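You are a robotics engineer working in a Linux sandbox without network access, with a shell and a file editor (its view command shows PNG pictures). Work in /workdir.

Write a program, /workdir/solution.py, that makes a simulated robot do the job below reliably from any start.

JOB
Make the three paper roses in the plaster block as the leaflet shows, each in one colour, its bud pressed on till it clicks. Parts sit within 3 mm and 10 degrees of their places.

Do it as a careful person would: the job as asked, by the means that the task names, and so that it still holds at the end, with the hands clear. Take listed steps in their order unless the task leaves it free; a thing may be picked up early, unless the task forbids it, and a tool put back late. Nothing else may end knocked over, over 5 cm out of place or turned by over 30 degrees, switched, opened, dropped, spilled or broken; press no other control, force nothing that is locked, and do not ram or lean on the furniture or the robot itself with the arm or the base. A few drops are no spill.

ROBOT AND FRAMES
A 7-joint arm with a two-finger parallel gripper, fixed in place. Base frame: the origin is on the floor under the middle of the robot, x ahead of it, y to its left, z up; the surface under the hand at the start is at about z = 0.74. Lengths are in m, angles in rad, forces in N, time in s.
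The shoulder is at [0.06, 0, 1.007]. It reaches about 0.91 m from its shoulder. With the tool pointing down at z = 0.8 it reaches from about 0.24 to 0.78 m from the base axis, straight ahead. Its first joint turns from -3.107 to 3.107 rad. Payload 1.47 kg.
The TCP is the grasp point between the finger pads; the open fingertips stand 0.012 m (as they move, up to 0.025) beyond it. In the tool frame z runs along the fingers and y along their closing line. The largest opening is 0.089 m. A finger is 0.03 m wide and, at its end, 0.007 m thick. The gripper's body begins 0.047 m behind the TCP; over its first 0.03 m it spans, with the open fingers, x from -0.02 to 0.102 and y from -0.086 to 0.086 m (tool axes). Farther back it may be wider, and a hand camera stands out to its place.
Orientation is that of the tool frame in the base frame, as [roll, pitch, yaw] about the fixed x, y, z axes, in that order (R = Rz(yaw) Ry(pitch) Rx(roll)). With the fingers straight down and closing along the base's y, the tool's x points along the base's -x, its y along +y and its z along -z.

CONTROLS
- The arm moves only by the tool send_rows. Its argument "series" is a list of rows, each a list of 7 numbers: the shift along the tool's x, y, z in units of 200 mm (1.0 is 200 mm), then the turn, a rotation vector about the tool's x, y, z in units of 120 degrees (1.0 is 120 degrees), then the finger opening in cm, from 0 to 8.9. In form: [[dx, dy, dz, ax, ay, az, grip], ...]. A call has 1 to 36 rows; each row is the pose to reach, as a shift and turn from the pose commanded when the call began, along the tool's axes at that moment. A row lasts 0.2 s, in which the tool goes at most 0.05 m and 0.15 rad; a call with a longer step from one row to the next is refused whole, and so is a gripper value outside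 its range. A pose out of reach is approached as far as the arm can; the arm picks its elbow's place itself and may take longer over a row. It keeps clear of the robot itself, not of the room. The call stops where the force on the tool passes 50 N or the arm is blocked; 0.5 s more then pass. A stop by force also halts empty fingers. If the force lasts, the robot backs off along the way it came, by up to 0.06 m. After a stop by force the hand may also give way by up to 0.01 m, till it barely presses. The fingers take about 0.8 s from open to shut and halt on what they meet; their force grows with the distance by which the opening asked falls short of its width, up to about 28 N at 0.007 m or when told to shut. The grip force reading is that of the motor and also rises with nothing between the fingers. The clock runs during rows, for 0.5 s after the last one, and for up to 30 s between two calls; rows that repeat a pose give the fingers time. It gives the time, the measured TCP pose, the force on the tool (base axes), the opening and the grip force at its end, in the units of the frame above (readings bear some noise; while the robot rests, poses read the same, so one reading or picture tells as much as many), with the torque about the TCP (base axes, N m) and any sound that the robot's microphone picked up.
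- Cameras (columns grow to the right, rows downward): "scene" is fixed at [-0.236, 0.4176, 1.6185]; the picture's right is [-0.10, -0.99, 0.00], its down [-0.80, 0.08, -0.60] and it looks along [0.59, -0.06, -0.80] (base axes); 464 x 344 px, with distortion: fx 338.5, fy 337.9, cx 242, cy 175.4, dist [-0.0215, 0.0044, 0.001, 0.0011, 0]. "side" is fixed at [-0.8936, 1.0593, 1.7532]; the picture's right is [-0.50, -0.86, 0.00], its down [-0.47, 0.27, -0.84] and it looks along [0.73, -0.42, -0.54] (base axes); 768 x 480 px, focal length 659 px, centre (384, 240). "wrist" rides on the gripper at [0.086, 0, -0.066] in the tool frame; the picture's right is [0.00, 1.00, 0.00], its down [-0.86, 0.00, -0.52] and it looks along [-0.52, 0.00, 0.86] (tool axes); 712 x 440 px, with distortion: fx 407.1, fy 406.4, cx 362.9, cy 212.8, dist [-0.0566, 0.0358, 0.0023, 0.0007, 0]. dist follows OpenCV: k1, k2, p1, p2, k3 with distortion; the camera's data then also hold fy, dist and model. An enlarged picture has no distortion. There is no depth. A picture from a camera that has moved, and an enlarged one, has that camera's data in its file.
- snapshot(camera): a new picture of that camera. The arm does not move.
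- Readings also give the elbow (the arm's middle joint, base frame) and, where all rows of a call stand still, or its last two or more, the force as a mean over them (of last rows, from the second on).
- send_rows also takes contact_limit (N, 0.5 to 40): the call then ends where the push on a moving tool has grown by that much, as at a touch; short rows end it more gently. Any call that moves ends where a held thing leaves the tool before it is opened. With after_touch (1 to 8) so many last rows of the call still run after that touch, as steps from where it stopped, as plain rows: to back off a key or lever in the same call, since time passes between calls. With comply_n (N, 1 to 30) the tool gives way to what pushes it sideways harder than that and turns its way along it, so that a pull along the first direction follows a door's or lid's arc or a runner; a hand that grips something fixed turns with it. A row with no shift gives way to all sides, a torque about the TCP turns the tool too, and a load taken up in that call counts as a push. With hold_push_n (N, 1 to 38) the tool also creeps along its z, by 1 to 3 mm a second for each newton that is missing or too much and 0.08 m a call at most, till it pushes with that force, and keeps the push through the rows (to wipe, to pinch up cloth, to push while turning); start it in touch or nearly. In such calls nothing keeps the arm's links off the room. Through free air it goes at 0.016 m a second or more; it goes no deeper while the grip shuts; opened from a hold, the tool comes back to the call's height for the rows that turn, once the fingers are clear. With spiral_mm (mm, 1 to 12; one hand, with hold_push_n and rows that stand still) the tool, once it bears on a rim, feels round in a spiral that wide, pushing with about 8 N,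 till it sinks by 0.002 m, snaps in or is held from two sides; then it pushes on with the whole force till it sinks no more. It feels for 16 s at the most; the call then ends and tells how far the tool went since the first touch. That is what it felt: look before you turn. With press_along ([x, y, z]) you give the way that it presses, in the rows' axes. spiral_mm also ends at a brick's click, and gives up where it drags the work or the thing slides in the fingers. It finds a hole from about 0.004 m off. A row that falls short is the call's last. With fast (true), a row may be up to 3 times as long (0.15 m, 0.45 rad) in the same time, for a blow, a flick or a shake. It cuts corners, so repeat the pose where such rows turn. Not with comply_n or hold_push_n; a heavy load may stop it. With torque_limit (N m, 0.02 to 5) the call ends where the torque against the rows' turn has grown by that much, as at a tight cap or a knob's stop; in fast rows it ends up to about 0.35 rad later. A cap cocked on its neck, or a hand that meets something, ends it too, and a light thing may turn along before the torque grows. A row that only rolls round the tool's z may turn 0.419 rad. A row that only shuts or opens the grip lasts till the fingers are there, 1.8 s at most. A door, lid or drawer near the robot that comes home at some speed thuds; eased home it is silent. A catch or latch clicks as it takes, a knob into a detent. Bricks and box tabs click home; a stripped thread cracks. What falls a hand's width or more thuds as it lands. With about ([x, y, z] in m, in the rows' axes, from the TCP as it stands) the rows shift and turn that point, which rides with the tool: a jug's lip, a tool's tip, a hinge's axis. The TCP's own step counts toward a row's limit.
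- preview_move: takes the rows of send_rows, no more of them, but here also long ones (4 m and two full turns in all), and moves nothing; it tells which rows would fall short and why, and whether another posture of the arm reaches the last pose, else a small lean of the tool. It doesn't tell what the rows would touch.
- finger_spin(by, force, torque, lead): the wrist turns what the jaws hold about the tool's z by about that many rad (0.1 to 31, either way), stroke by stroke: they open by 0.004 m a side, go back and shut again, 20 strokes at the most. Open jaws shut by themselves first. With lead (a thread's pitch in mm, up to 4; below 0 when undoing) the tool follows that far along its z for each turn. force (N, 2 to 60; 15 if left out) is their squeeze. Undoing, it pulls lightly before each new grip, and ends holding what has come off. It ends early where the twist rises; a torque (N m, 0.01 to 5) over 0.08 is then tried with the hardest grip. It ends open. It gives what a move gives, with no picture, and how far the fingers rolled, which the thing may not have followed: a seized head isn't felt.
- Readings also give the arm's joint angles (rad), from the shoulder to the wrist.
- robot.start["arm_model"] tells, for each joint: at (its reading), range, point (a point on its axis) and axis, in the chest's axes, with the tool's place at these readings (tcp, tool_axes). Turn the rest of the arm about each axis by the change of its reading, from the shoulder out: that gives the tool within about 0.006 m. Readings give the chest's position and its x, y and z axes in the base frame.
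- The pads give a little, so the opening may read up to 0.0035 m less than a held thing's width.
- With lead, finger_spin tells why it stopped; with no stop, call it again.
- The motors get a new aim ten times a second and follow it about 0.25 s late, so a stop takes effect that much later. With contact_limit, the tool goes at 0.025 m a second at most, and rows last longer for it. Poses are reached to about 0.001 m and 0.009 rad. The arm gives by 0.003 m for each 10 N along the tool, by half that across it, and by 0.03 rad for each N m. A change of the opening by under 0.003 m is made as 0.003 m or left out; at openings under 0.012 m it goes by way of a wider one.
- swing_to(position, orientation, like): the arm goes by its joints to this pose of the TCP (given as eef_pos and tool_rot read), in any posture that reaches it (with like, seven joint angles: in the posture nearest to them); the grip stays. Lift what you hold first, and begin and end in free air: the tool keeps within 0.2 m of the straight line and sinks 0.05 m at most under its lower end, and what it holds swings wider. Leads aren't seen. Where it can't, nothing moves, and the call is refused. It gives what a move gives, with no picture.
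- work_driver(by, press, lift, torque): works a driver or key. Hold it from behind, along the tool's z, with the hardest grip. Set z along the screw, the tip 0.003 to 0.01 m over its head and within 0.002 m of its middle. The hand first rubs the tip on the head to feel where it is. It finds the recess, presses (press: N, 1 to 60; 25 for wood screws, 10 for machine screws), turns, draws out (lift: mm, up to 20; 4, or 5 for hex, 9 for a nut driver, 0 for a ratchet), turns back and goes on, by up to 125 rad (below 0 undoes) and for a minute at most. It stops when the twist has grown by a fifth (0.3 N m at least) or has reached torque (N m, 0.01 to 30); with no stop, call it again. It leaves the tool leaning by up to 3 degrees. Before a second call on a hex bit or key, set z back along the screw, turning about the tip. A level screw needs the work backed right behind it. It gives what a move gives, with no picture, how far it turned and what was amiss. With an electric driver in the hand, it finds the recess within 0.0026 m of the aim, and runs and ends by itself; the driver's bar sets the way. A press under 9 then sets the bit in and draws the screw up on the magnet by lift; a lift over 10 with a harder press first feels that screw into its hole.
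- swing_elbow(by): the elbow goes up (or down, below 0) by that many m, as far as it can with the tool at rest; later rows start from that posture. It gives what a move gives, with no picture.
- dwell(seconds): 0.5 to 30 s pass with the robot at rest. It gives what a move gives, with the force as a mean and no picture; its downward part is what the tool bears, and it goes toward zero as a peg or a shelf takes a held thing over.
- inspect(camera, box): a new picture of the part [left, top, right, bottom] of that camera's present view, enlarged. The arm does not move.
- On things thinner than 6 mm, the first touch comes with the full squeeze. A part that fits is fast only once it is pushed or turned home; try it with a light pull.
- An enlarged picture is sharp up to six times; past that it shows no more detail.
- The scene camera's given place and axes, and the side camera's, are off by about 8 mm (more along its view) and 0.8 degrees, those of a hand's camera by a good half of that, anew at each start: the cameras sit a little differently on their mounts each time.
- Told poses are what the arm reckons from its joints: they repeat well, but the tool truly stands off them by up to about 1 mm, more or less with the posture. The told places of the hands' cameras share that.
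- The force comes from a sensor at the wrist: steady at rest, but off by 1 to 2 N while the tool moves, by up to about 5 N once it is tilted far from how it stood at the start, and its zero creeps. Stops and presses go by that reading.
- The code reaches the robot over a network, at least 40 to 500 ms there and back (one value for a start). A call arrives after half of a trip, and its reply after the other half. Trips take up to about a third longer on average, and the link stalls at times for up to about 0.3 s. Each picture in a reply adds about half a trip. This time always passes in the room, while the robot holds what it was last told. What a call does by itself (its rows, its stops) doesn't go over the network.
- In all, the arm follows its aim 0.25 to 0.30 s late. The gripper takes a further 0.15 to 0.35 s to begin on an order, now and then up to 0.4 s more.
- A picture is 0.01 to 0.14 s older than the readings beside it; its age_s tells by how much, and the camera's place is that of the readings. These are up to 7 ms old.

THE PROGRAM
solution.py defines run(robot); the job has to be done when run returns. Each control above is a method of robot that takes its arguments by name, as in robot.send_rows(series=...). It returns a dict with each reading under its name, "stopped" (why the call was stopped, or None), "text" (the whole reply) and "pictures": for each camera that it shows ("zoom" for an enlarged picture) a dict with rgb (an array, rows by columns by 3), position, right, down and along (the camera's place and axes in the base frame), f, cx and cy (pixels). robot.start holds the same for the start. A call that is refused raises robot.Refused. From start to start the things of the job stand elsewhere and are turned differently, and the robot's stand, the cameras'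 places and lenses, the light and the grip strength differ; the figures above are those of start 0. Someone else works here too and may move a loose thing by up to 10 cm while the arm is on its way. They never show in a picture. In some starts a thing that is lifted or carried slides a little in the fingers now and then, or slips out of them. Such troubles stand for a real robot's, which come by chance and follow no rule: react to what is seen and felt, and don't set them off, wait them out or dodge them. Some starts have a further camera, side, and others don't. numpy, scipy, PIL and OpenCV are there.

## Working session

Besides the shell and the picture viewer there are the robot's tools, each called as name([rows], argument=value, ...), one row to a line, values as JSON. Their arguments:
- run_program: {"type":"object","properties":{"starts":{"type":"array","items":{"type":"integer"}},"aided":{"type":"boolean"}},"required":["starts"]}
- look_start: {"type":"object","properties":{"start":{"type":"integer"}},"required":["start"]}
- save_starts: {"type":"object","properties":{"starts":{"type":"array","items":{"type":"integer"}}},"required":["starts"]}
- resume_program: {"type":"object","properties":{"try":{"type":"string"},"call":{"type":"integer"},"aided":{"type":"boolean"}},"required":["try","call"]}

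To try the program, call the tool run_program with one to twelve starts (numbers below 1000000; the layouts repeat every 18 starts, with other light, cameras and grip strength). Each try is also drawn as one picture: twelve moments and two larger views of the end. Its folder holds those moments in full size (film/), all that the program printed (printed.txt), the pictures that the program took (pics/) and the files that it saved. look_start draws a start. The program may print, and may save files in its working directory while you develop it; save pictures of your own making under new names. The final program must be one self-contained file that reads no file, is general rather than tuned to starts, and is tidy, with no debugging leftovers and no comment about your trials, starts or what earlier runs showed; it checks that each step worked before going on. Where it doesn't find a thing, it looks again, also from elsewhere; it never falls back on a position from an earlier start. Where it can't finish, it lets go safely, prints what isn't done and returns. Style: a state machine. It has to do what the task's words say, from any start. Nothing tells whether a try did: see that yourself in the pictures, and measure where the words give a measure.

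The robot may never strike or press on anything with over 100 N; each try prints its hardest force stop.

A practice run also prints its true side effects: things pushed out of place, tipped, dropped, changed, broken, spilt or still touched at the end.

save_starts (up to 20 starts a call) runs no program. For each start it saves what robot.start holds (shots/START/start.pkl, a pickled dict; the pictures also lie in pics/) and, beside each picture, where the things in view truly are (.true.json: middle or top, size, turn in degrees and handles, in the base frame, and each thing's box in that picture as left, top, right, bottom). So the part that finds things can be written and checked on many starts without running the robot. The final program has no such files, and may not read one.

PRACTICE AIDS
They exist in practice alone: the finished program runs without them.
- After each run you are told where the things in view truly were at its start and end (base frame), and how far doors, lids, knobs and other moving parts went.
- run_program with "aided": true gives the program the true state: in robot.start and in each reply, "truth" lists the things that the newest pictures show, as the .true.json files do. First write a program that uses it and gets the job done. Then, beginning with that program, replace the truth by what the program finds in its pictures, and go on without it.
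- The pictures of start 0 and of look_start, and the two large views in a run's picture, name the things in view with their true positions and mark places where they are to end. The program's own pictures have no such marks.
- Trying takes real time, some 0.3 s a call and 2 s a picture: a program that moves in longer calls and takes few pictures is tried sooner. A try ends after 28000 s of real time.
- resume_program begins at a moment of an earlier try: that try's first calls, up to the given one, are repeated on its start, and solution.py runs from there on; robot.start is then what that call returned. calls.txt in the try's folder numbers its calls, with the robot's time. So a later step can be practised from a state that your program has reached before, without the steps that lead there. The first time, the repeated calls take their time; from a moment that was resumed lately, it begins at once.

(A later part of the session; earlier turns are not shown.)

View /workdir/v/scene0.png

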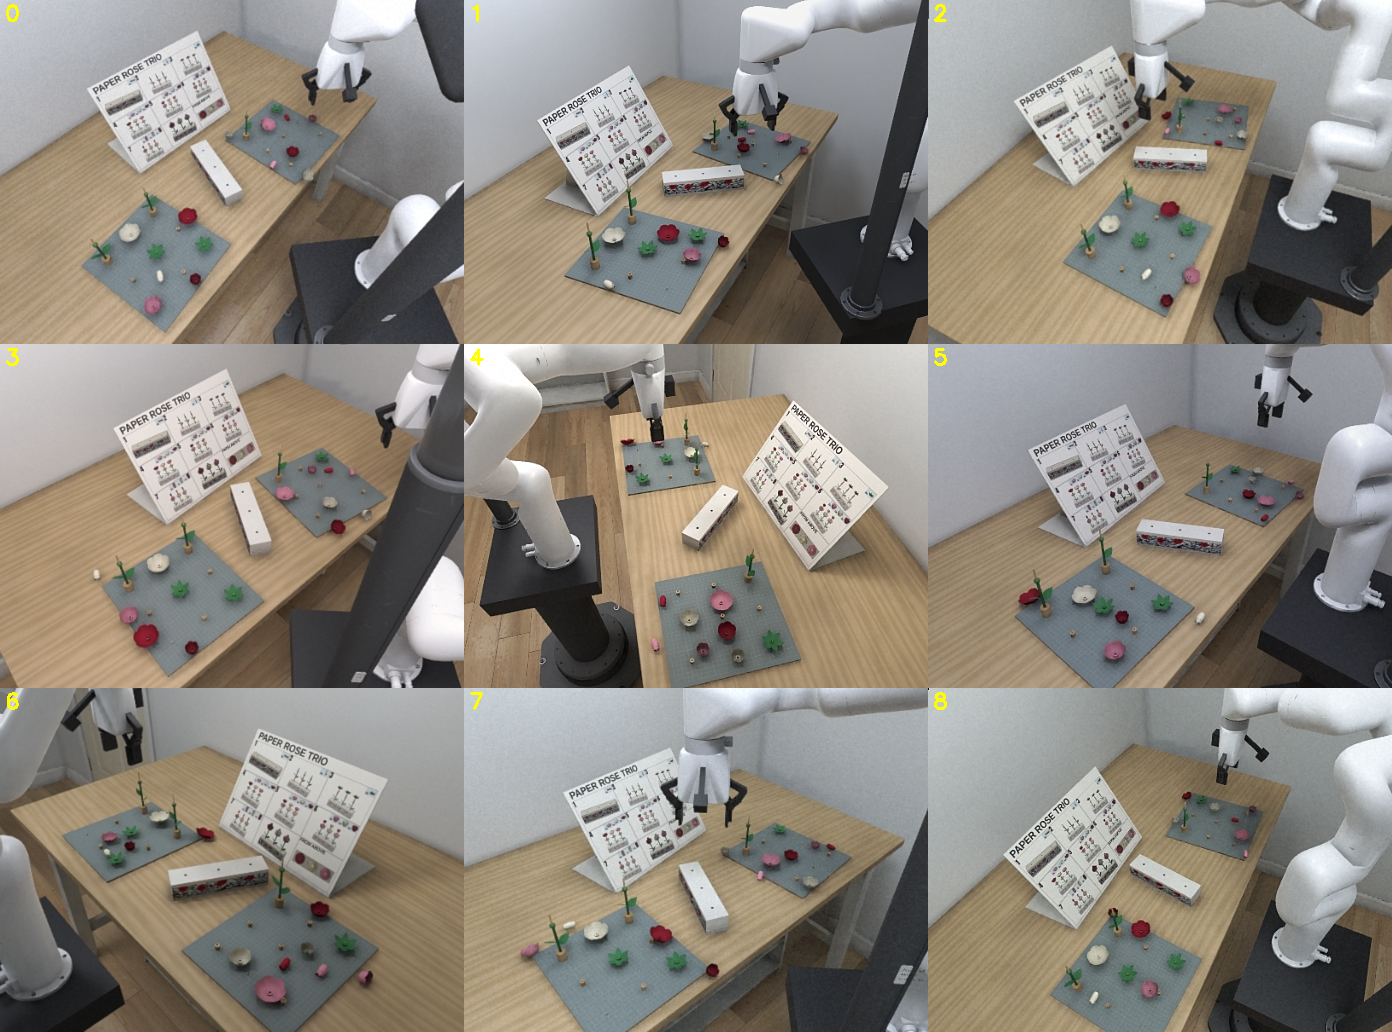

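View /workdir/v/scene1.png

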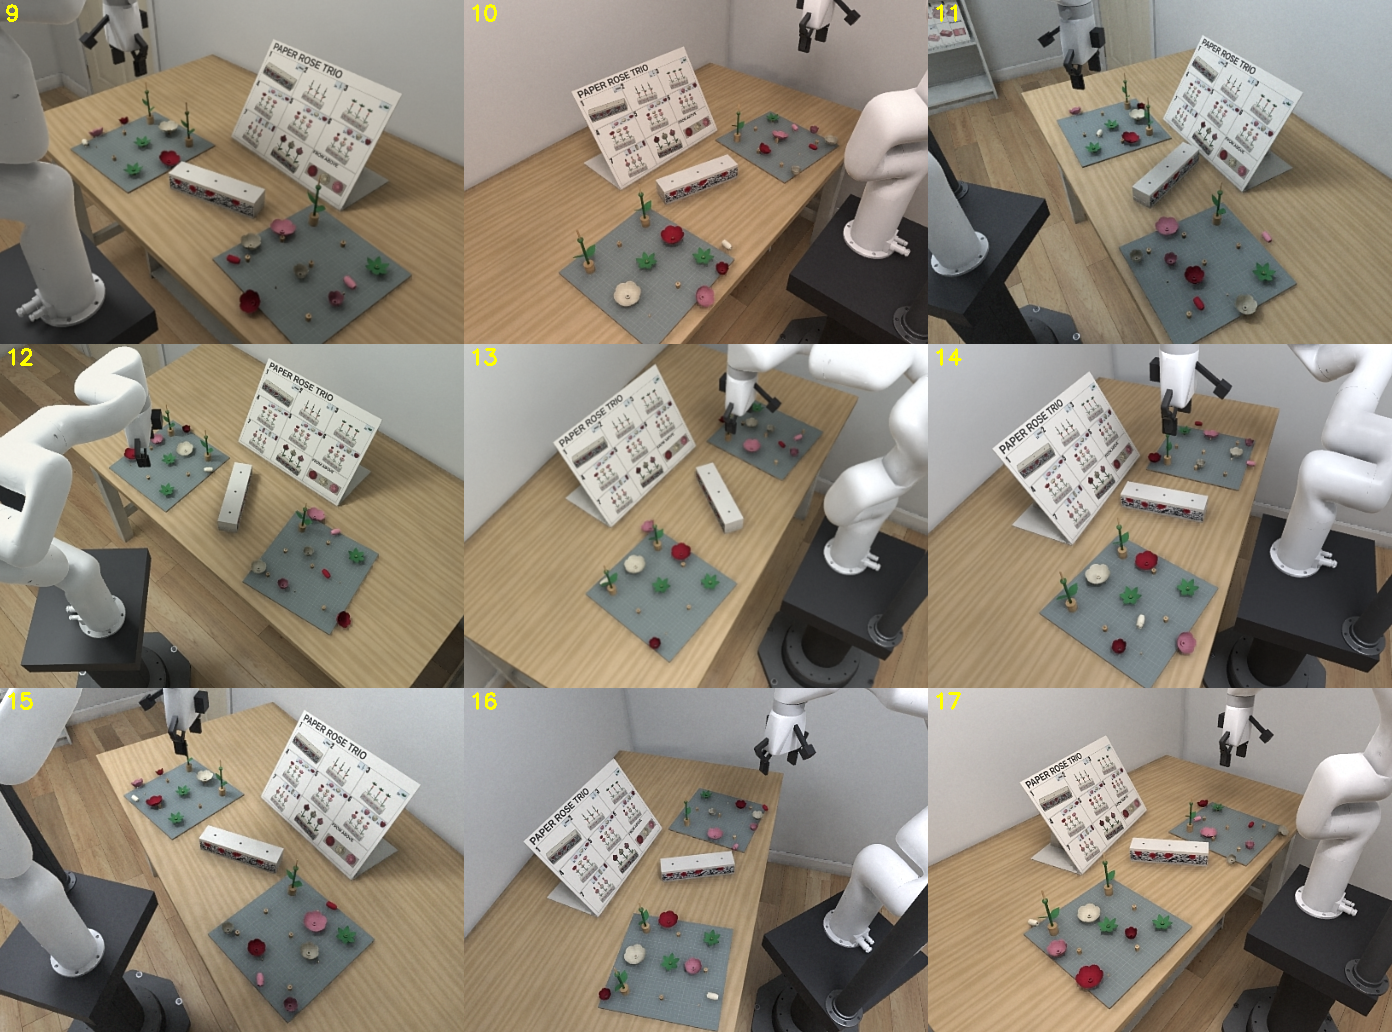

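```bash
cd /workdir; python3 -c "
import json,numpy as np
for s in range(18):
    T={}
    for c in ['scene','side','wrist']:
        for t in json.load(open(f'shots/{s}/pics/000_{c}.true.json'))['things']:
            T[(t['name'],tuple(t['centre']))]=t
    print('---',s,len(T))
    out=[]
    for k,t in T.items():
        n=''.join(w[0] for w in t['name'].split()[:2])+('' if 'ring' in t['name'] else '*')
        c=t['centre']
        out.append(f\"{n}({c[0]:.2f},{c[1]:.2f},{c[2]:.3f} r{np.hypot(c[0]-.06,c[1]):.2f} y{t['yaw']:.0f}\"+(f\" T{t['tilt']}\" if t['tilt'] else '')+')')
    print(' '.join(out))
"
```

```text
--- 0 16
pb*(0.43,0.41,0.765 r0.55 y25) rs*(0.17,0.72,0.815 r0.73 y-40) gc*(0.17,0.59,0.763 r0.60 y-40) rl(0.28,0.50,0.755 r0.55 y-171) rm(0.49,0.15,0.756 r0.45 y-3) rs(0.09,0.48,0.756 r0.49 y-73) rs*(0.30,0.60,0.815 r0.65 y-40) gc*(0.18,0.46,0.763 r0.47 y-40) cl(0.23,0.66,0.767 r0.68 y-40) cm(0.39,0.12,0.753 r0.35 y112 T33) cs(0.59,0.35,0.756 r0.64 y-141) rs*(0.58,0.29,0.815 r0.59 y-46) gc*(0.70,0.17,0.763 r0.66 y-46) pl(0.62,0.21,0.757 r0.60 y129 T20) pm(0.03,0.59,0.756 r0.59 y52) ps(0.64,0.04,0.756 r0.58 y101)
--- 1 16
pb*(0.42,0.38,0.765 r0.53 y83) rs*(0.17,0.72,0.815 r0.73 y-38) gc*(0.18,0.59,0.763 r0.60 y-38) rl(0.23,0.53,0.756 r0.56 y140 T6) rm(0.57,0.20,0.756 r0.55 y-61) rs(0.16,0.41,0.751 r0.42 y-116 T21) rs*(0.31,0.61,0.815 r0.66 y-38) gc*(0.20,0.46,0.763 r0.48 y-38) cl(0.24,0.67,0.767 r0.69 y-38) cm(0.67,0.29,0.756 r0.68 y150) cs(0.38,0.16,0.752 r0.36 y153 T71) rs*(0.61,0.29,0.815 r0.62 y-51) gc*(0.73,0.15,0.763 r0.68 y-51) pl(0.59,0.05,0.757 r0.53 y165 T21) pm(0.13,0.49,0.757 r0.50 y-164 T9) ps(0.51,0.01,0.751 r0.45 y97 T19)
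--- 2 16
pb*(0.49,-0.04,0.765 r0.43 y18) rs*(0.54,0.35,0.815 r0.60 y-95) gc*(0.44,0.27,0.763 r0.47 y-95) rl(0.41,0.15,0.755 r0.38 y90) rm(0.60,-0.28,0.752 r0.61 y169 T26) rs(0.31,0.40,0.756 r0.47 y-34) rs*(0.53,0.18,0.815 r0.50 y-95) gc*(0.34,0.19,0.763 r0.34 y-95) cl(0.54,0.27,0.767 r0.54 y-95) cm(0.30,-0.27,0.756 r0.36 y-8) cs(0.40,-0.33,0.756 r0.47 y-162) rs*(0.52,-0.22,0.815 r0.51 y-80) gc*(0.55,-0.40,0.763 r0.63 y-80) pl(0.40,-0.41,0.755 r0.53 y-175) pm(0.28,0.31,0.752 r0.39 y-72 T24) ps(0.33,-0.35,0.756 r0.45 y145)
--- 3 16
pb*(0.44,0.33,0.765 r0.50 y17) rs*(0.20,0.62,0.815 r0.63 y-46) gc*(0.19,0.48,0.763 r0.50 y-46) rl(0.07,0.54,0.755 r0.54 y155) rm(0.42,0.08,0.753 r0.37 y32 T29) rs(0.05,0.44,0.756 r0.44 y84) rs*(0.32,0.49,0.815 r0.55 y-46) gc*(0.19,0.35,0.763 r0.38 y-46) cl(0.26,0.55,0.767 r0.59 y-46) cm(0.51,0.10,0.756 r0.46 y25) cs(0.47,-0.01,0.752 r0.42 y-9 T71) rs*(0.61,0.24,0.815 r0.61 y-54) gc*(0.72,0.10,0.763 r0.67 y-54) pl(0.54,0.23,0.755 r0.53 y-133) pm(0.12,0.59,0.756 r0.60 y-36) ps(0.66,0.14,0.756 r0.61 y104)
--- 4 16
pb*(0.52,0.01,0.765 r0.46 y-136) rs*(0.53,0.41,0.815 r0.62 y-91) gc*(0.43,0.32,0.763 r0.49 y-91) rl(0.30,0.47,0.754 r0.53 y133 T29) rm(0.46,-0.36,0.756 r0.53 y5) rs(0.30,0.30,0.756 r0.38 y115) rs*(0.52,0.23,0.815 r0.52 y-91) gc*(0.33,0.23,0.763 r0.36 y-91) cl(0.53,0.32,0.767 r0.57 y-91) cm(0.38,-0.30,0.756 r0.44 y-9 T3) cs(0.47,-0.42,0.756 r0.58 y-97) rs*(0.56,-0.23,0.815 r0.55 y-91) gc*(0.55,-0.41,0.763 r0.64 y-91) pl(0.47,-0.28,0.755 r0.49 y25) pm(0.42,0.44,0.756 r0.56 y85) ps(0.39,-0.39,0.756 r0.51 y157)
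--- 5 16
pb*(0.48,0.08,0.765 r0.43 y-155) rs*(0.57,0.47,0.815 r0.69 y-92) gc*(0.47,0.38,0.763 r0.56 y-92) rl(0.63,0.46,0.750 r0.74 y-103 T16) rm(0.44,-0.24,0.756 r0.45 y-91) rs(0.41,0.38,0.756 r0.52 y-80) rs*(0.56,0.29,0.815 r0.58 y-92) gc*(0.37,0.30,0.763 r0.43 y-92) cl(0.53,0.39,0.755 r0.61 y-2) cm(0.48,-0.41,0.756 r0.59 y-117) cs(0.47,-0.34,0.756 r0.53 y85) rs*(0.57,-0.19,0.815 r0.54 y-93) gc*(0.56,-0.37,0.763 r0.62 y-93) pl(0.37,-0.24,0.755 r0.39 y86) pm(0.37,0.45,0.756 r0.55 y-71) ps(0.30,-0.35,0.751 r0.42 y-165 T26)
--- 6 16
pb*(0.49,-0.04,0.765 r0.44 y152) rs*(0.55,0.38,0.815 r0.62 y-92) gc*(0.45,0.29,0.763 r0.49 y-92) rl(0.60,0.15,0.752 r0.56 y63 T22) rm(0.59,-0.27,0.756 r0.60 y-17) rs(0.41,0.23,0.756 r0.42 y-18) rs*(0.54,0.20,0.815 r0.52 y-92) gc*(0.35,0.21,0.763 r0.36 y-92) cl(0.55,0.29,0.767 r0.57 y-92) cm(0.37,-0.25,0.756 r0.40 y172) cs(0.48,-0.33,0.756 r0.53 y-146) rs*(0.55,-0.19,0.815 r0.52 y-89) gc*(0.55,-0.37,0.763 r0.61 y-89) pl(0.35,-0.34,0.755 r0.45 y53) pm(0.39,0.31,0.756 r0.45 y-8) ps(0.51,-0.44,0.752 r0.63 y-179 T71)
--- 7 16
pb*(0.36,0.43,0.765 r0.53 y-157) rs*(0.14,0.73,0.815 r0.73 y-44) gc*(0.14,0.60,0.763 r0.60 y-44) rl(0.22,0.52,0.758 r0.54 y133 T21) rm(0.58,0.17,0.757 r0.54 y-61 T7) rs(0.13,0.39,0.752 r0.40 y-80 T43) rs*(0.27,0.60,0.815 r0.64 y-44) gc*(0.14,0.47,0.763 r0.47 y-44) cl(0.21,0.67,0.767 r0.68 y-44) cm(0.45,0.13,0.756 r0.41 y171) cs(0.59,0.37,0.756 r0.64 y143) rs*(0.59,0.30,0.815 r0.62 y-41) gc*(0.73,0.19,0.763 r0.70 y-41) pl(0.53,0.23,0.767 r0.53 y-41) pm(0.15,0.81,0.753 r0.81 y141 T31) ps(0.65,0.08,0.756 r0.59 y-33)
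--- 8 16
pb*(0.49,-0.03,0.765 r0.43 y-7) rs*(0.53,0.37,0.815 r0.60 y-92) gc*(0.43,0.28,0.763 r0.47 y-92) rl(0.47,0.16,0.755 r0.44 y-1) rm(0.61,-0.47,0.753 r0.72 y95 T30) rs(0.57,0.14,0.756 r0.53 y105) rs*(0.52,0.19,0.815 r0.50 y-92) gc*(0.34,0.20,0.763 r0.34 y-92) cl(0.53,0.28,0.767 r0.55 y-92) cm(0.48,-0.44,0.756 r0.61 y-155) cs(0.59,-0.31,0.756 r0.61 y52) rs*(0.54,-0.28,0.815 r0.56 y-87) gc*(0.55,-0.46,0.763 r0.67 y-87) pl(0.34,-0.34,0.755 r0.44 y149) pm(0.36,0.29,0.756 r0.42 y174) ps(0.35,-0.50,0.756 r0.58 y-21)
--- 9 16
pb*(0.47,0.05,0.765 r0.41 y-71) rs*(0.54,0.45,0.815 r0.66 y-87) gc*(0.45,0.35,0.763 r0.53 y-87) rl(0.46,0.23,0.756 r0.47 y-148 T16) rm(0.30,-0.25,0.753 r0.35 y-22 T35) rs(0.48,0.50,0.751 r0.66 y20 T20) rs*(0.55,0.27,0.815 r0.56 y-87) gc*(0.36,0.26,0.763 r0.40 y-87) cl(0.55,0.35,0.767 r0.60 y-87) cm(0.41,-0.14,0.756 r0.37 y165) cs(0.42,-0.26,0.756 r0.45 y52) rs*(0.56,-0.18,0.815 r0.53 y-96) gc*(0.54,-0.36,0.763 r0.60 y-96) pl(0.49,-0.15,0.756 r0.45 y-103 T8) pm(0.39,0.50,0.752 r0.60 y-107 T26) ps(0.42,-0.35,0.756 r0.50 y140)
--- 10 16
pb*(0.53,0.11,0.765 r0.48 y-111) rs*(0.52,0.50,0.815 r0.68 y-89) gc*(0.43,0.41,0.763 r0.55 y-89) rl(0.43,0.32,0.767 r0.49 y-89) rm(0.46,-0.14,0.759 r0.42 y35 T34) rs(0.28,0.31,0.756 r0.38 y-168) rs*(0.53,0.32,0.815 r0.57 y-89) gc*(0.34,0.31,0.763 r0.42 y-89) cl(0.40,0.49,0.756 r0.60 y-122 T8) cm(0.31,-0.32,0.756 r0.41 y-114) cs(0.33,-0.11,0.756 r0.29 y-90) rs*(0.56,-0.14,0.815 r0.52 y-99) gc*(0.54,-0.32,0.763 r0.57 y-99) pl(0.46,-0.24,0.756 r0.47 y-134 T16) pm(0.27,0.39,0.753 r0.44 y77 T34) ps(0.39,-0.34,0.756 r0.47 y40)
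--- 11 16
pb*(0.46,0.37,0.765 r0.55 y69) rs*(0.23,0.69,0.815 r0.71 y-47) gc*(0.22,0.56,0.763 r0.59 y-47) rl(0.30,0.51,0.756 r0.57 y88 T13) rm(0.61,0.07,0.756 r0.55 y-39) rs(0.28,0.70,0.756 r0.73 y33) rs*(0.35,0.56,0.815 r0.63 y-47) gc*(0.21,0.43,0.763 r0.46 y-47) cl(0.29,0.63,0.767 r0.67 y-47) cm(0.72,0.03,0.756 r0.66 y135) cs(0.47,0.09,0.756 r0.42 y9) rs*(0.63,0.25,0.815 r0.62 y-46) gc*(0.75,0.12,0.763 r0.70 y-46) pl(0.51,0.19,0.755 r0.49 y11) pm(0.06,0.62,0.751 r0.62 y124 T20) ps(0.55,0.10,0.756 r0.50 y-150)
--- 12 16
pb*(0.43,0.38,0.765 r0.53 y-103) rs*(0.20,0.68,0.815 r0.69 y-42) gc*(0.21,0.55,0.763 r0.57 y-42) rl(0.08,0.58,0.755 r0.58 y-39) rm(0.71,-0.03,0.754 r0.65 y-137 T36) rs(0.26,0.69,0.756 r0.72 y-147) rs*(0.34,0.56,0.815 r0.62 y-42) gc*(0.21,0.42,0.763 r0.44 y-42) cl(0.26,0.60,0.756 r0.63 y135 T10) cm(0.49,0.13,0.756 r0.45 y76) cs(0.64,0.18,0.756 r0.61 y-124) rs*(0.63,0.27,0.815 r0.63 y-36) gc*(0.77,0.16,0.763 r0.73 y-36) pl(0.67,0.32,0.751 r0.69 y153 T18) pm(0.16,0.64,0.756 r0.65 y172) ps(0.56,0.08,0.756 r0.50 y87)
--- 13 16
pb*(0.47,0.00,0.765 r0.41 y-40) rs*(0.57,0.42,0.815 r0.66 y-100) gc*(0.46,0.34,0.763 r0.53 y-100) rl(0.47,0.23,0.755 r0.47 y55) rm(0.62,-0.33,0.754 r0.65 y29 T37) rs(0.39,0.49,0.756 r0.59 y128) rs*(0.54,0.24,0.815 r0.54 y-100) gc*(0.35,0.27,0.763 r0.40 y-100) cl(0.55,0.33,0.767 r0.59 y-100) cm(0.53,-0.35,0.756 r0.58 y110) cs(0.46,-0.36,0.756 r0.53 y-146) rs*(0.57,-0.25,0.815 r0.57 y-98) gc*(0.54,-0.43,0.763 r0.65 y-98) pl(0.47,-0.24,0.767 r0.48 y-98) pm(0.60,0.19,0.751 r0.57 y25 T19) ps(0.34,-0.29,0.756 r0.41 y176)
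--- 14 16
pb*(0.43,-0.06,0.765 r0.38 y4) rs*(0.51,0.32,0.815 r0.56 y-104) gc*(0.40,0.26,0.763 r0.43 y-104) rl(0.40,0.15,0.755 r0.37 y-17) rm(0.54,-0.25,0.756 r0.54 y-92) rs(0.37,0.37,0.756 r0.49 y-141) rs*(0.47,0.15,0.815 r0.43 y-104) gc*(0.28,0.19,0.763 r0.30 y-104) cl(0.49,0.23,0.767 r0.49 y-104) cm(0.29,-0.37,0.756 r0.43 y105) cs(0.39,-0.27,0.756 r0.42 y141) rs*(0.49,-0.25,0.815 r0.50 y-90) gc*(0.49,-0.43,0.763 r0.61 y-90) pl(0.40,-0.44,0.756 r0.56 y30 T14) pm(0.25,0.32,0.753 r0.37 y-36 T33) ps(0.27,-0.44,0.756 r0.49 y-149)
--- 15 16
pb*(0.35,0.40,0.765 r0.50 y172) rs*(0.07,0.73,0.815 r0.73 y-31) gc*(0.10,0.60,0.763 r0.61 y-31) rl(0.03,0.54,0.756 r0.54 y-173 T16) rm(0.47,0.12,0.756 r0.43 y36) rs(-0.03,0.69,0.752 r0.70 y-164 T38) rs*(0.22,0.64,0.815 r0.66 y-31) gc*(0.12,0.48,0.763 r0.48 y-31) cl(0.15,0.69,0.767 r0.69 y-31) cm(0.59,0.14,0.756 r0.55 y35) cs(0.39,0.15,0.756 r0.37 y47) rs*(0.52,0.31,0.815 r0.55 y-34) gc*(0.67,0.21,0.763 r0.65 y-34) pl(0.60,0.23,0.755 r0.58 y-36 T3) pm(-0.07,0.61,0.752 r0.63 y132 T24) ps(0.58,0.01,0.756 r0.52 y-12)
--- 16 16
pb*(0.47,0.26,0.765 r0.48 y68) rs*(0.21,0.62,0.815 r0.64 y-41) gc*(0.21,0.49,0.763 r0.51 y-41) rl(0.34,0.43,0.755 r0.51 y138) rm(0.67,-0.04,0.756 r0.61 y-3) rs(0.22,0.67,0.756 r0.68 y-131) rs*(0.34,0.50,0.815 r0.58 y-41) gc*(0.22,0.36,0.763 r0.39 y-41) cl(0.27,0.56,0.767 r0.60 y-41) cm(0.58,-0.06,0.756 r0.52 y118) cs(0.69,0.07,0.756 r0.63 y31) rs*(0.68,0.19,0.815 r0.65 y-54) gc*(0.79,0.04,0.763 r0.73 y-54) pl(0.57,0.13,0.755 r0.53 y71) pm(0.17,0.44,0.756 r0.46 y-138) ps(0.53,-0.01,0.756 r0.47 y-80)
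--- 17 16
pb*(0.50,0.09,0.765 r0.45 y32) rs*(0.53,0.51,0.815 r0.69 y-92) gc*(0.43,0.42,0.763 r0.56 y-92) rl(0.36,0.54,0.755 r0.62 y-131) rm(0.60,-0.25,0.751 r0.59 y73 T17) rs(0.37,0.40,0.756 r0.51 y-51) rs*(0.52,0.33,0.815 r0.57 y-92) gc*(0.34,0.33,0.763 r0.43 y-92) cl(0.50,0.42,0.756 r0.61 y-171 T8) cm(0.28,-0.26,0.753 r0.33 y100 T30) cs(0.33,-0.01,0.751 r0.27 y172 T35) rs*(0.53,-0.07,0.815 r0.48 y-91) gc*(0.53,-0.25,0.763 r0.53 y-91) pl(0.46,-0.08,0.755 r0.41 y-158 T1) pm(0.47,0.54,0.756 r0.68 y49) ps(0.32,-0.10,0.756 r0.28 y-103)
```

```bash
cd /workdir; cat > lib_probe.py <<'EOF'
import numpy as np, cv2, pickle
from scipy.spatial.transform import Rotation as Rot

def Rof(r): return Rot.from_euler('xyz', r['tool_rot']).as_matrix()
def down(yaw):
    # tool z down, tool x along -(cos yaw, sin yaw)
    c,s=np.cos(yaw),np.sin(yaw)
    return np.array([[-c,-s,0],[-s,c,0],[0,0,-1.]])
class Arm:
    def __init__(s, robot):
        s.r=robot; s.last=robot.start; s.grip=8.9; s.n=0
    @property
    def p(s): return np.array(s.last['eef_pos'])
    @property
    def R(s): return Rof(s.last)
    def go(s,p,R=None,grip=None,step=0.04,hold=0,**kw):
        p0,R0=s.p,s.R
        if R is None: R=R0
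        if grip is not None: s.grip=grip
        d=R0.T@(np.array(p)-p0); w=Rot.from_matrix(R0.T@R).as_rotvec()
        n=int(max(1,np.ceil(np.linalg.norm(d)/step),np.ceil(np.linalg.norm(w)/0.14)))
        rows=[list(d*k/n/0.2)+list(w*k/n/np.radians(120))+[s.grip] for k in range(1,n+1)]
        rows+= [rows[-1]]*hold
        s.last=s.r.send_rows(series=[[float(x) for x in r] for r in rows],**kw)
        if s.last['stopped']: print('stopped',s.last['stopped'])
        return s.last
    def save(s,name,res,key):
        pickle.dump({'pic':res['pictures'][key],'p':s.p,'R':s.R,'truth':res.get('truth')},open(name+'.pkl','wb'))
        cv2.imwrite(name+'.png',res['pictures'][key]['rgb'][...,::-1])
    def snap(s,name,cam='wrist'):
        r=s.r.snapshot(camera=cam); s.save(name,r,cam); return r
    def zoom(s,name,box,cam='wrist'):
        r=s.r.inspect(camera=cam,box=[int(b) for b in box]); s.save(name,r,'zoom'); return r
def project(pic,P):
    d=np.array(P)-pic['position']
    x,y,z=d@pic['right'],d@pic['down'],d@pic['along']
    return np.array([pic['cx']+pic['f']*x/z,pic['cy']+pic['f']*y/z])
EOF
cat lib_probe.py > solution.py; cat >> solution.py <<'EOF'
import time
def run(robot):
    a=Arm(robot)
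    print(robot.start.keys()); print([t['name'] for t in robot.start['truth']])
    R=down(0)@Rot.from_euler('y',-25,degrees=True).as_matrix()
    r=a.go([0.50,0.02,1.03],R)
    print(r['text']); print(r.keys(), r['pictures'].keys())
    r=a.snap('leaf'); print(r['text'])
    for i,(x,y) in enumerate([(120,20),(330,20),(120,150),(330,150)]):
        r=a.zoom(f'leafz{i}',[x,y,x+260,y+180])
    print(r['text']); print({k:(v if k!='rgb' else v.shape) for k,v in r['pictures']['zoom'].items()})
    r=a.go([0.40,0.27,0.95],down(0))
    a.snap('matL')
    r=a.go([0.40,-0.33,0.95],down(0))
    a.snap('matR')
EOF
```

```text
(no output)
```

run_program(starts=[2], aided=true)

```text
start 2: the program ran to its end; ended at 10 s after 10 calls; force stops 0; side effects: none; picture: runs/002_start2/film.png
truly, at the start (base frame, m): plaster block middle [0.486, -0.044, 0.765], turned 18.0 degrees; rose stem middle [0.543, 0.355, 0.815], turned -95.0 degrees; green calyx middle [0.44, 0.274, 0.763], turned -95.0 degrees; red large petal ring middle [0.409, 0.147, 0.755], turned 90.0 degrees; red medium petal ring middle [0.599, -0.282, 0.752], turned 169.0 degrees; red small petal ring middle [0.312, 0.397, 0.756], turned -34.0 degrees; rose stem middle [0.528, 0.176, 0.815], turned -95.0 degrees; green calyx middle [0.338, 0.192, 0.763], turned -95.0 degrees; cream large petal ring middle [0.535, 0.266, 0.767], turned -95.0 degrees; cream medium petal ring middle [0.297, -0.267, 0.756], turned -8.0 degrees; cream small petal ring middle [0.4, -0.325, 0.756], turned -162.0 degrees; rose stem middle [0.522, -0.218, 0.815], turned -80.0 degrees; green calyx middle [0.554, -0.395, 0.763], turned -80.0 degrees; pink large petal ring middle [0.402, -0.405, 0.755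], turned -175.0 degrees; pink medium petal ring middle [0.283, 0.314, 0.752], turned -72.0 degrees; pink small petal ring middle [0.334, -0.353, 0.756], turned 145.0 degrees
truly, at the end (base frame, m): plaster block middle [0.486, -0.044, 0.765], turned 18.0 degrees; rose stem middle [0.543, 0.355, 0.815], turned -95.0 degrees; green calyx middle [0.44, 0.274, 0.763], turned -95.0 degrees; red large petal ring middle [0.409, 0.147, 0.755], turned 90.0 degrees; red medium petal ring middle [0.599, -0.282, 0.752], turned 169.0 degrees; red small petal ring middle [0.312, 0.397, 0.756], turned -34.0 degrees; rose stem middle [0.528, 0.176, 0.815], turned -95.0 degrees; green calyx middle [0.338, 0.192, 0.763], turned -95.0 degrees; cream large petal ring middle [0.535, 0.266, 0.767], turned -95.0 degrees; cream medium petal ring middle [0.297, -0.267, 0.756], turned -8.0 degrees; cream small petal ring middle [0.4, -0.325, 0.756], turned -162.0 degrees; rose stem middle [0.522, -0.218, 0.815], turned -80.0 degrees; green calyx middle [0.554, -0.395, 0.763], turned -80.0 degrees; pink large petal ring middle [0.402, -0.405, 0.755], turned -175.0 degrees; pink medium petal ring middle [0.283, 0.314, 0.752], turned -72.0 degrees; pink small petal ring middle [0.334, -0.353, 0.756], turned 145.0 degrees
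dict_keys(['stopped', 'text', 'clock', 'eef_pos', 'tool_rot', 'ft_force', 'moment', 'grip_width', 'grasp_force', 'joint angles', 'elbow', 'chest position', 'chest axes', 'truth', 'pictures', 'arm_model'])
['plaster block', 'rose stem', 'green calyx', 'red large petal ring', 'red medium petal ring', 'red small petal ring', 'rose stem', 'green calyx', 'cream large petal ring', 'cream medium petal ring', 'cream small petal ring', 'rose stem', 'green calyx', 'pink large petal ring', 'pink medium petal ring', 'pink small petal ring']
clock: 1.5
eef_pos: [0.4999, 0.0202, 1.0305]
tool_rot: [-3.14, 0.433, -3.141]
ft_force: [-0.3, 0.0, -0.5]
moment: [0.0, -0.06, 0.0]
grip_width: 0.0887
grasp_force: 0.0
joint angles: [1.196, -0.787, -0.911, 2.368, -0.89, 1.023, -2.438]
elbow: [0.031, -0.1873, 1.237]
joints allow a turn about the tool's z of: [6.283, -0.698]
chest position: [0.0001, -0.0001, 1.0071]
chest axes: [[1.0, 0.0, 0.0], [0.0, 1.0, 0.0], [0.0, 0.0, 1.0]]
dict_keys(['stopped', 'text', 'clock', 'eef_pos', 'tool_rot', 'ft_force', 'moment', 'grip_width', 'grasp_force', 'joint angles', 'elbow', "joints allow a turn about the tool's z of", 'chest position', 'chest axes', 'truth', 'pictures']) dict_keys([])
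taken
2.42 times; it has an f, cx and cy of its own
{'position': array([0.3948, 0.0204, 1.054 ]), 'right': array([ 7.e-04,  1.e+00, -3.e-04]), 'down': array([ 5.610e-01, -1.000e-04,  8.279e-01]), 'along': array([ 8.279e-01, -7.000e-04, -5.610e-01]), 'f': 984.3, 'cx': 117.3, 'cy': 155.2, 'age_s': 0.033, 'rgb': (443, 712, 3)}
```

```bash
cd /workdir; ls runs/002_start2 runs/002_start2/*/; cat runs/002_start2/calls.txt
```

```text
runs/002_start2:
calls.txt
film
film.png
leaf.pkl
leaf.png
leafz0.pkl
leafz0.png
leafz1.pkl
leafz1.png
leafz2.pkl
leafz2.png
leafz3.pkl
leafz3.png
matL.pkl
matL.png
matR.pkl
matR.png
pics
printed.txt
solution.py

runs/002_start2/film/:
00_0s.png
01_0s.png
02_0s.png
03_6s.png
04_6s.png
05_6s.png
06_6s.png
07_6s.png
08_6s.png
09_10s.png
10_10s.png
11_10s.png

runs/002_start2/pics/:
000_scene.json
000_scene.png
000_side.json
000_side.png
000_wrist.json
000_wrist.png
002_wrist.json
002_wrist.png
003_zoom.json
003_zoom.png
004_zoom.json
004_zoom.png
005_zoom.json
005_zoom.png
006_zoom.json
006_zoom.png
009_wrist.json
009_wrist.png
011_wrist.json
011_wrist.png
1 1.5 s send_rows
2 1.7 s snapshot
3 2.0 s inspect
4 2.4 s inspect
5 2.7 s inspect
6 3.0 s inspect
7 5.5 s send_rows
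8 5.8 s snapshot
9 9.8 s send_rows
10 10.1 s snapshot
```

View /workdir/runs/002_start2/leaf.png

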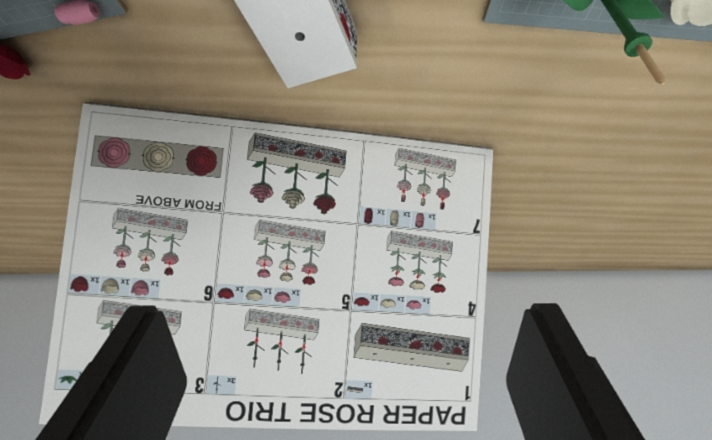

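View /workdir/runs/002_start2/matL.png

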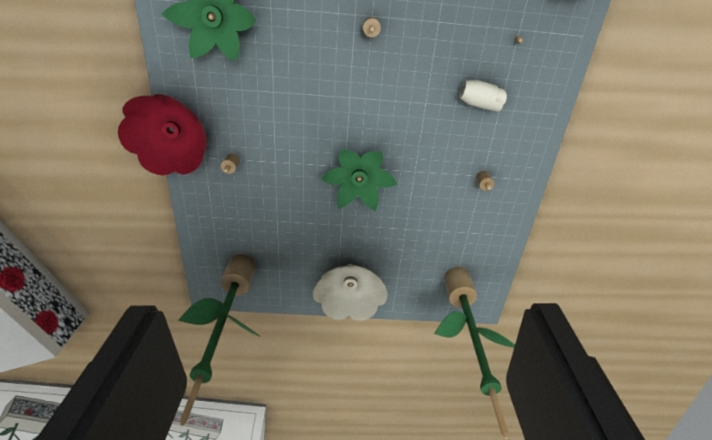

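View /workdir/runs/002_start2/matR.png

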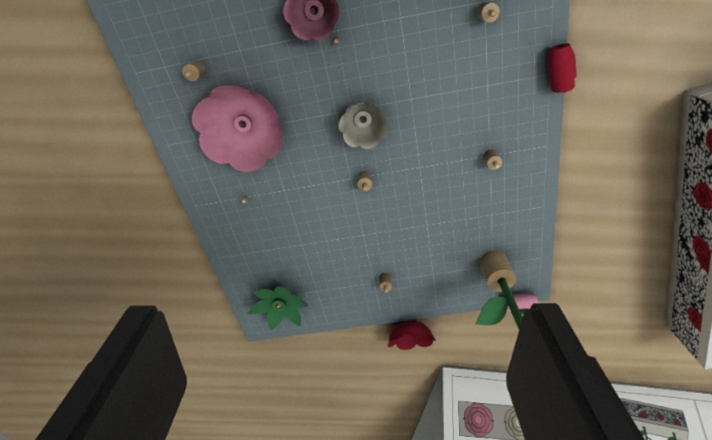

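```bash
cd /workdir; cat lib_probe.py > solution.py; cat >> solution.py <<'EOF'
def zoom_at(a,name,P,half=60):
    pic=a.pic
    u=project(pic,P)
    return a.zoom(name,[u[0]-half,u[1]-half*440/712,u[0]+half,u[1]+half*440/712])
def run(robot):
    a=Arm(robot)
    R=down(0)@Rot.from_euler('y',-25,degrees=True).as_matrix()
    r=a.go([0.535,0.0,1.03],R)
    r=a.snap('leaf')
    R=down(0)@Rot.from_euler('y',-33,degrees=True).as_matrix()
    r=a.go([0.53,0.0,1.03],R)
    r=a.snap('leaf2')
    for j,y in enumerate([25,110,195]):
        for i,x in enumerate([100,245,390]):
            r=a.zoom(f'leafz{j}{i}',[x,y,x+190,y+117])
EOF
```

```text
(no output)
```

run_program(starts=[2])

```text
start 2: the program ran to its end; ended at 6 s after 13 calls; force stops 0; side effects: none; picture: runs/003_start2/film.png
truly, at the start (base frame, m): plaster block middle [0.486, -0.044, 0.765], turned 18.0 degrees; rose stem middle [0.543, 0.355, 0.815], turned -95.0 degrees; green calyx middle [0.44, 0.274, 0.763], turned -95.0 degrees; red large petal ring middle [0.409, 0.147, 0.755], turned 90.0 degrees; red medium petal ring middle [0.599, -0.282, 0.752], turned 169.0 degrees; red small petal ring middle [0.312, 0.397, 0.756], turned -34.0 degrees; rose stem middle [0.528, 0.176, 0.815], turned -95.0 degrees; green calyx middle [0.338, 0.192, 0.763], turned -95.0 degrees; cream large petal ring middle [0.535, 0.266, 0.767], turned -95.0 degrees; cream medium petal ring middle [0.297, -0.267, 0.756], turned -8.0 degrees; cream small petal ring middle [0.4, -0.325, 0.756], turned -162.0 degrees; rose stem middle [0.522, -0.218, 0.815], turned -80.0 degrees; green calyx middle [0.554, -0.395, 0.763], turned -80.0 degrees; pink large petal ring middle [0.402, -0.405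, 0.755], turned -175.0 degrees; pink medium petal ring middle [0.283, 0.314, 0.752], turned -72.0 degrees; pink small petal ring middle [0.334, -0.353, 0.756], turned 145.0 degrees
truly, at the end (base frame, m): plaster block middle [0.486, -0.044, 0.765], turned 18.0 degrees; rose stem middle [0.543, 0.355, 0.815], turned -95.0 degrees; green calyx middle [0.44, 0.274, 0.763], turned -95.0 degrees; red large petal ring middle [0.409, 0.147, 0.755], turned 90.0 degrees; red medium petal ring middle [0.599, -0.282, 0.752], turned 169.0 degrees; red small petal ring middle [0.312, 0.397, 0.756], turned -34.0 degrees; rose stem middle [0.528, 0.176, 0.815], turned -95.0 degrees; green calyx middle [0.338, 0.192, 0.763], turned -95.0 degrees; cream large petal ring middle [0.535, 0.266, 0.767], turned -95.0 degrees; cream medium petal ring middle [0.297, -0.267, 0.756], turned -8.0 degrees; cream small petal ring middle [0.4, -0.325, 0.756], turned -162.0 degrees; rose stem middle [0.522, -0.218, 0.815], turned -80.0 degrees; green calyx middle [0.554, -0.395, 0.763], turned -80.0 degrees; pink large petal ring middle [0.402, -0.405, 0.755], turned -175.0 degrees; pink medium petal ring middle [0.283, 0.314, 0.752], turned -72.0 degrees; pink small petal ring middle [0.334, -0.353, 0.756], turned 145.0 degrees
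```

```bash
cd /workdir; python3 -c "
import cv2,numpy as np
d='runs/003_start2/'
for j in range(3):
    ims=[cv2.imread(d+f'leafz{j}{i}.png')[::-1,::-1] for i in (2,1,0)]
    cv2.imwrite(f'v/row{j}.png',np.hstack(ims))
"
```

```text
(no output)
```

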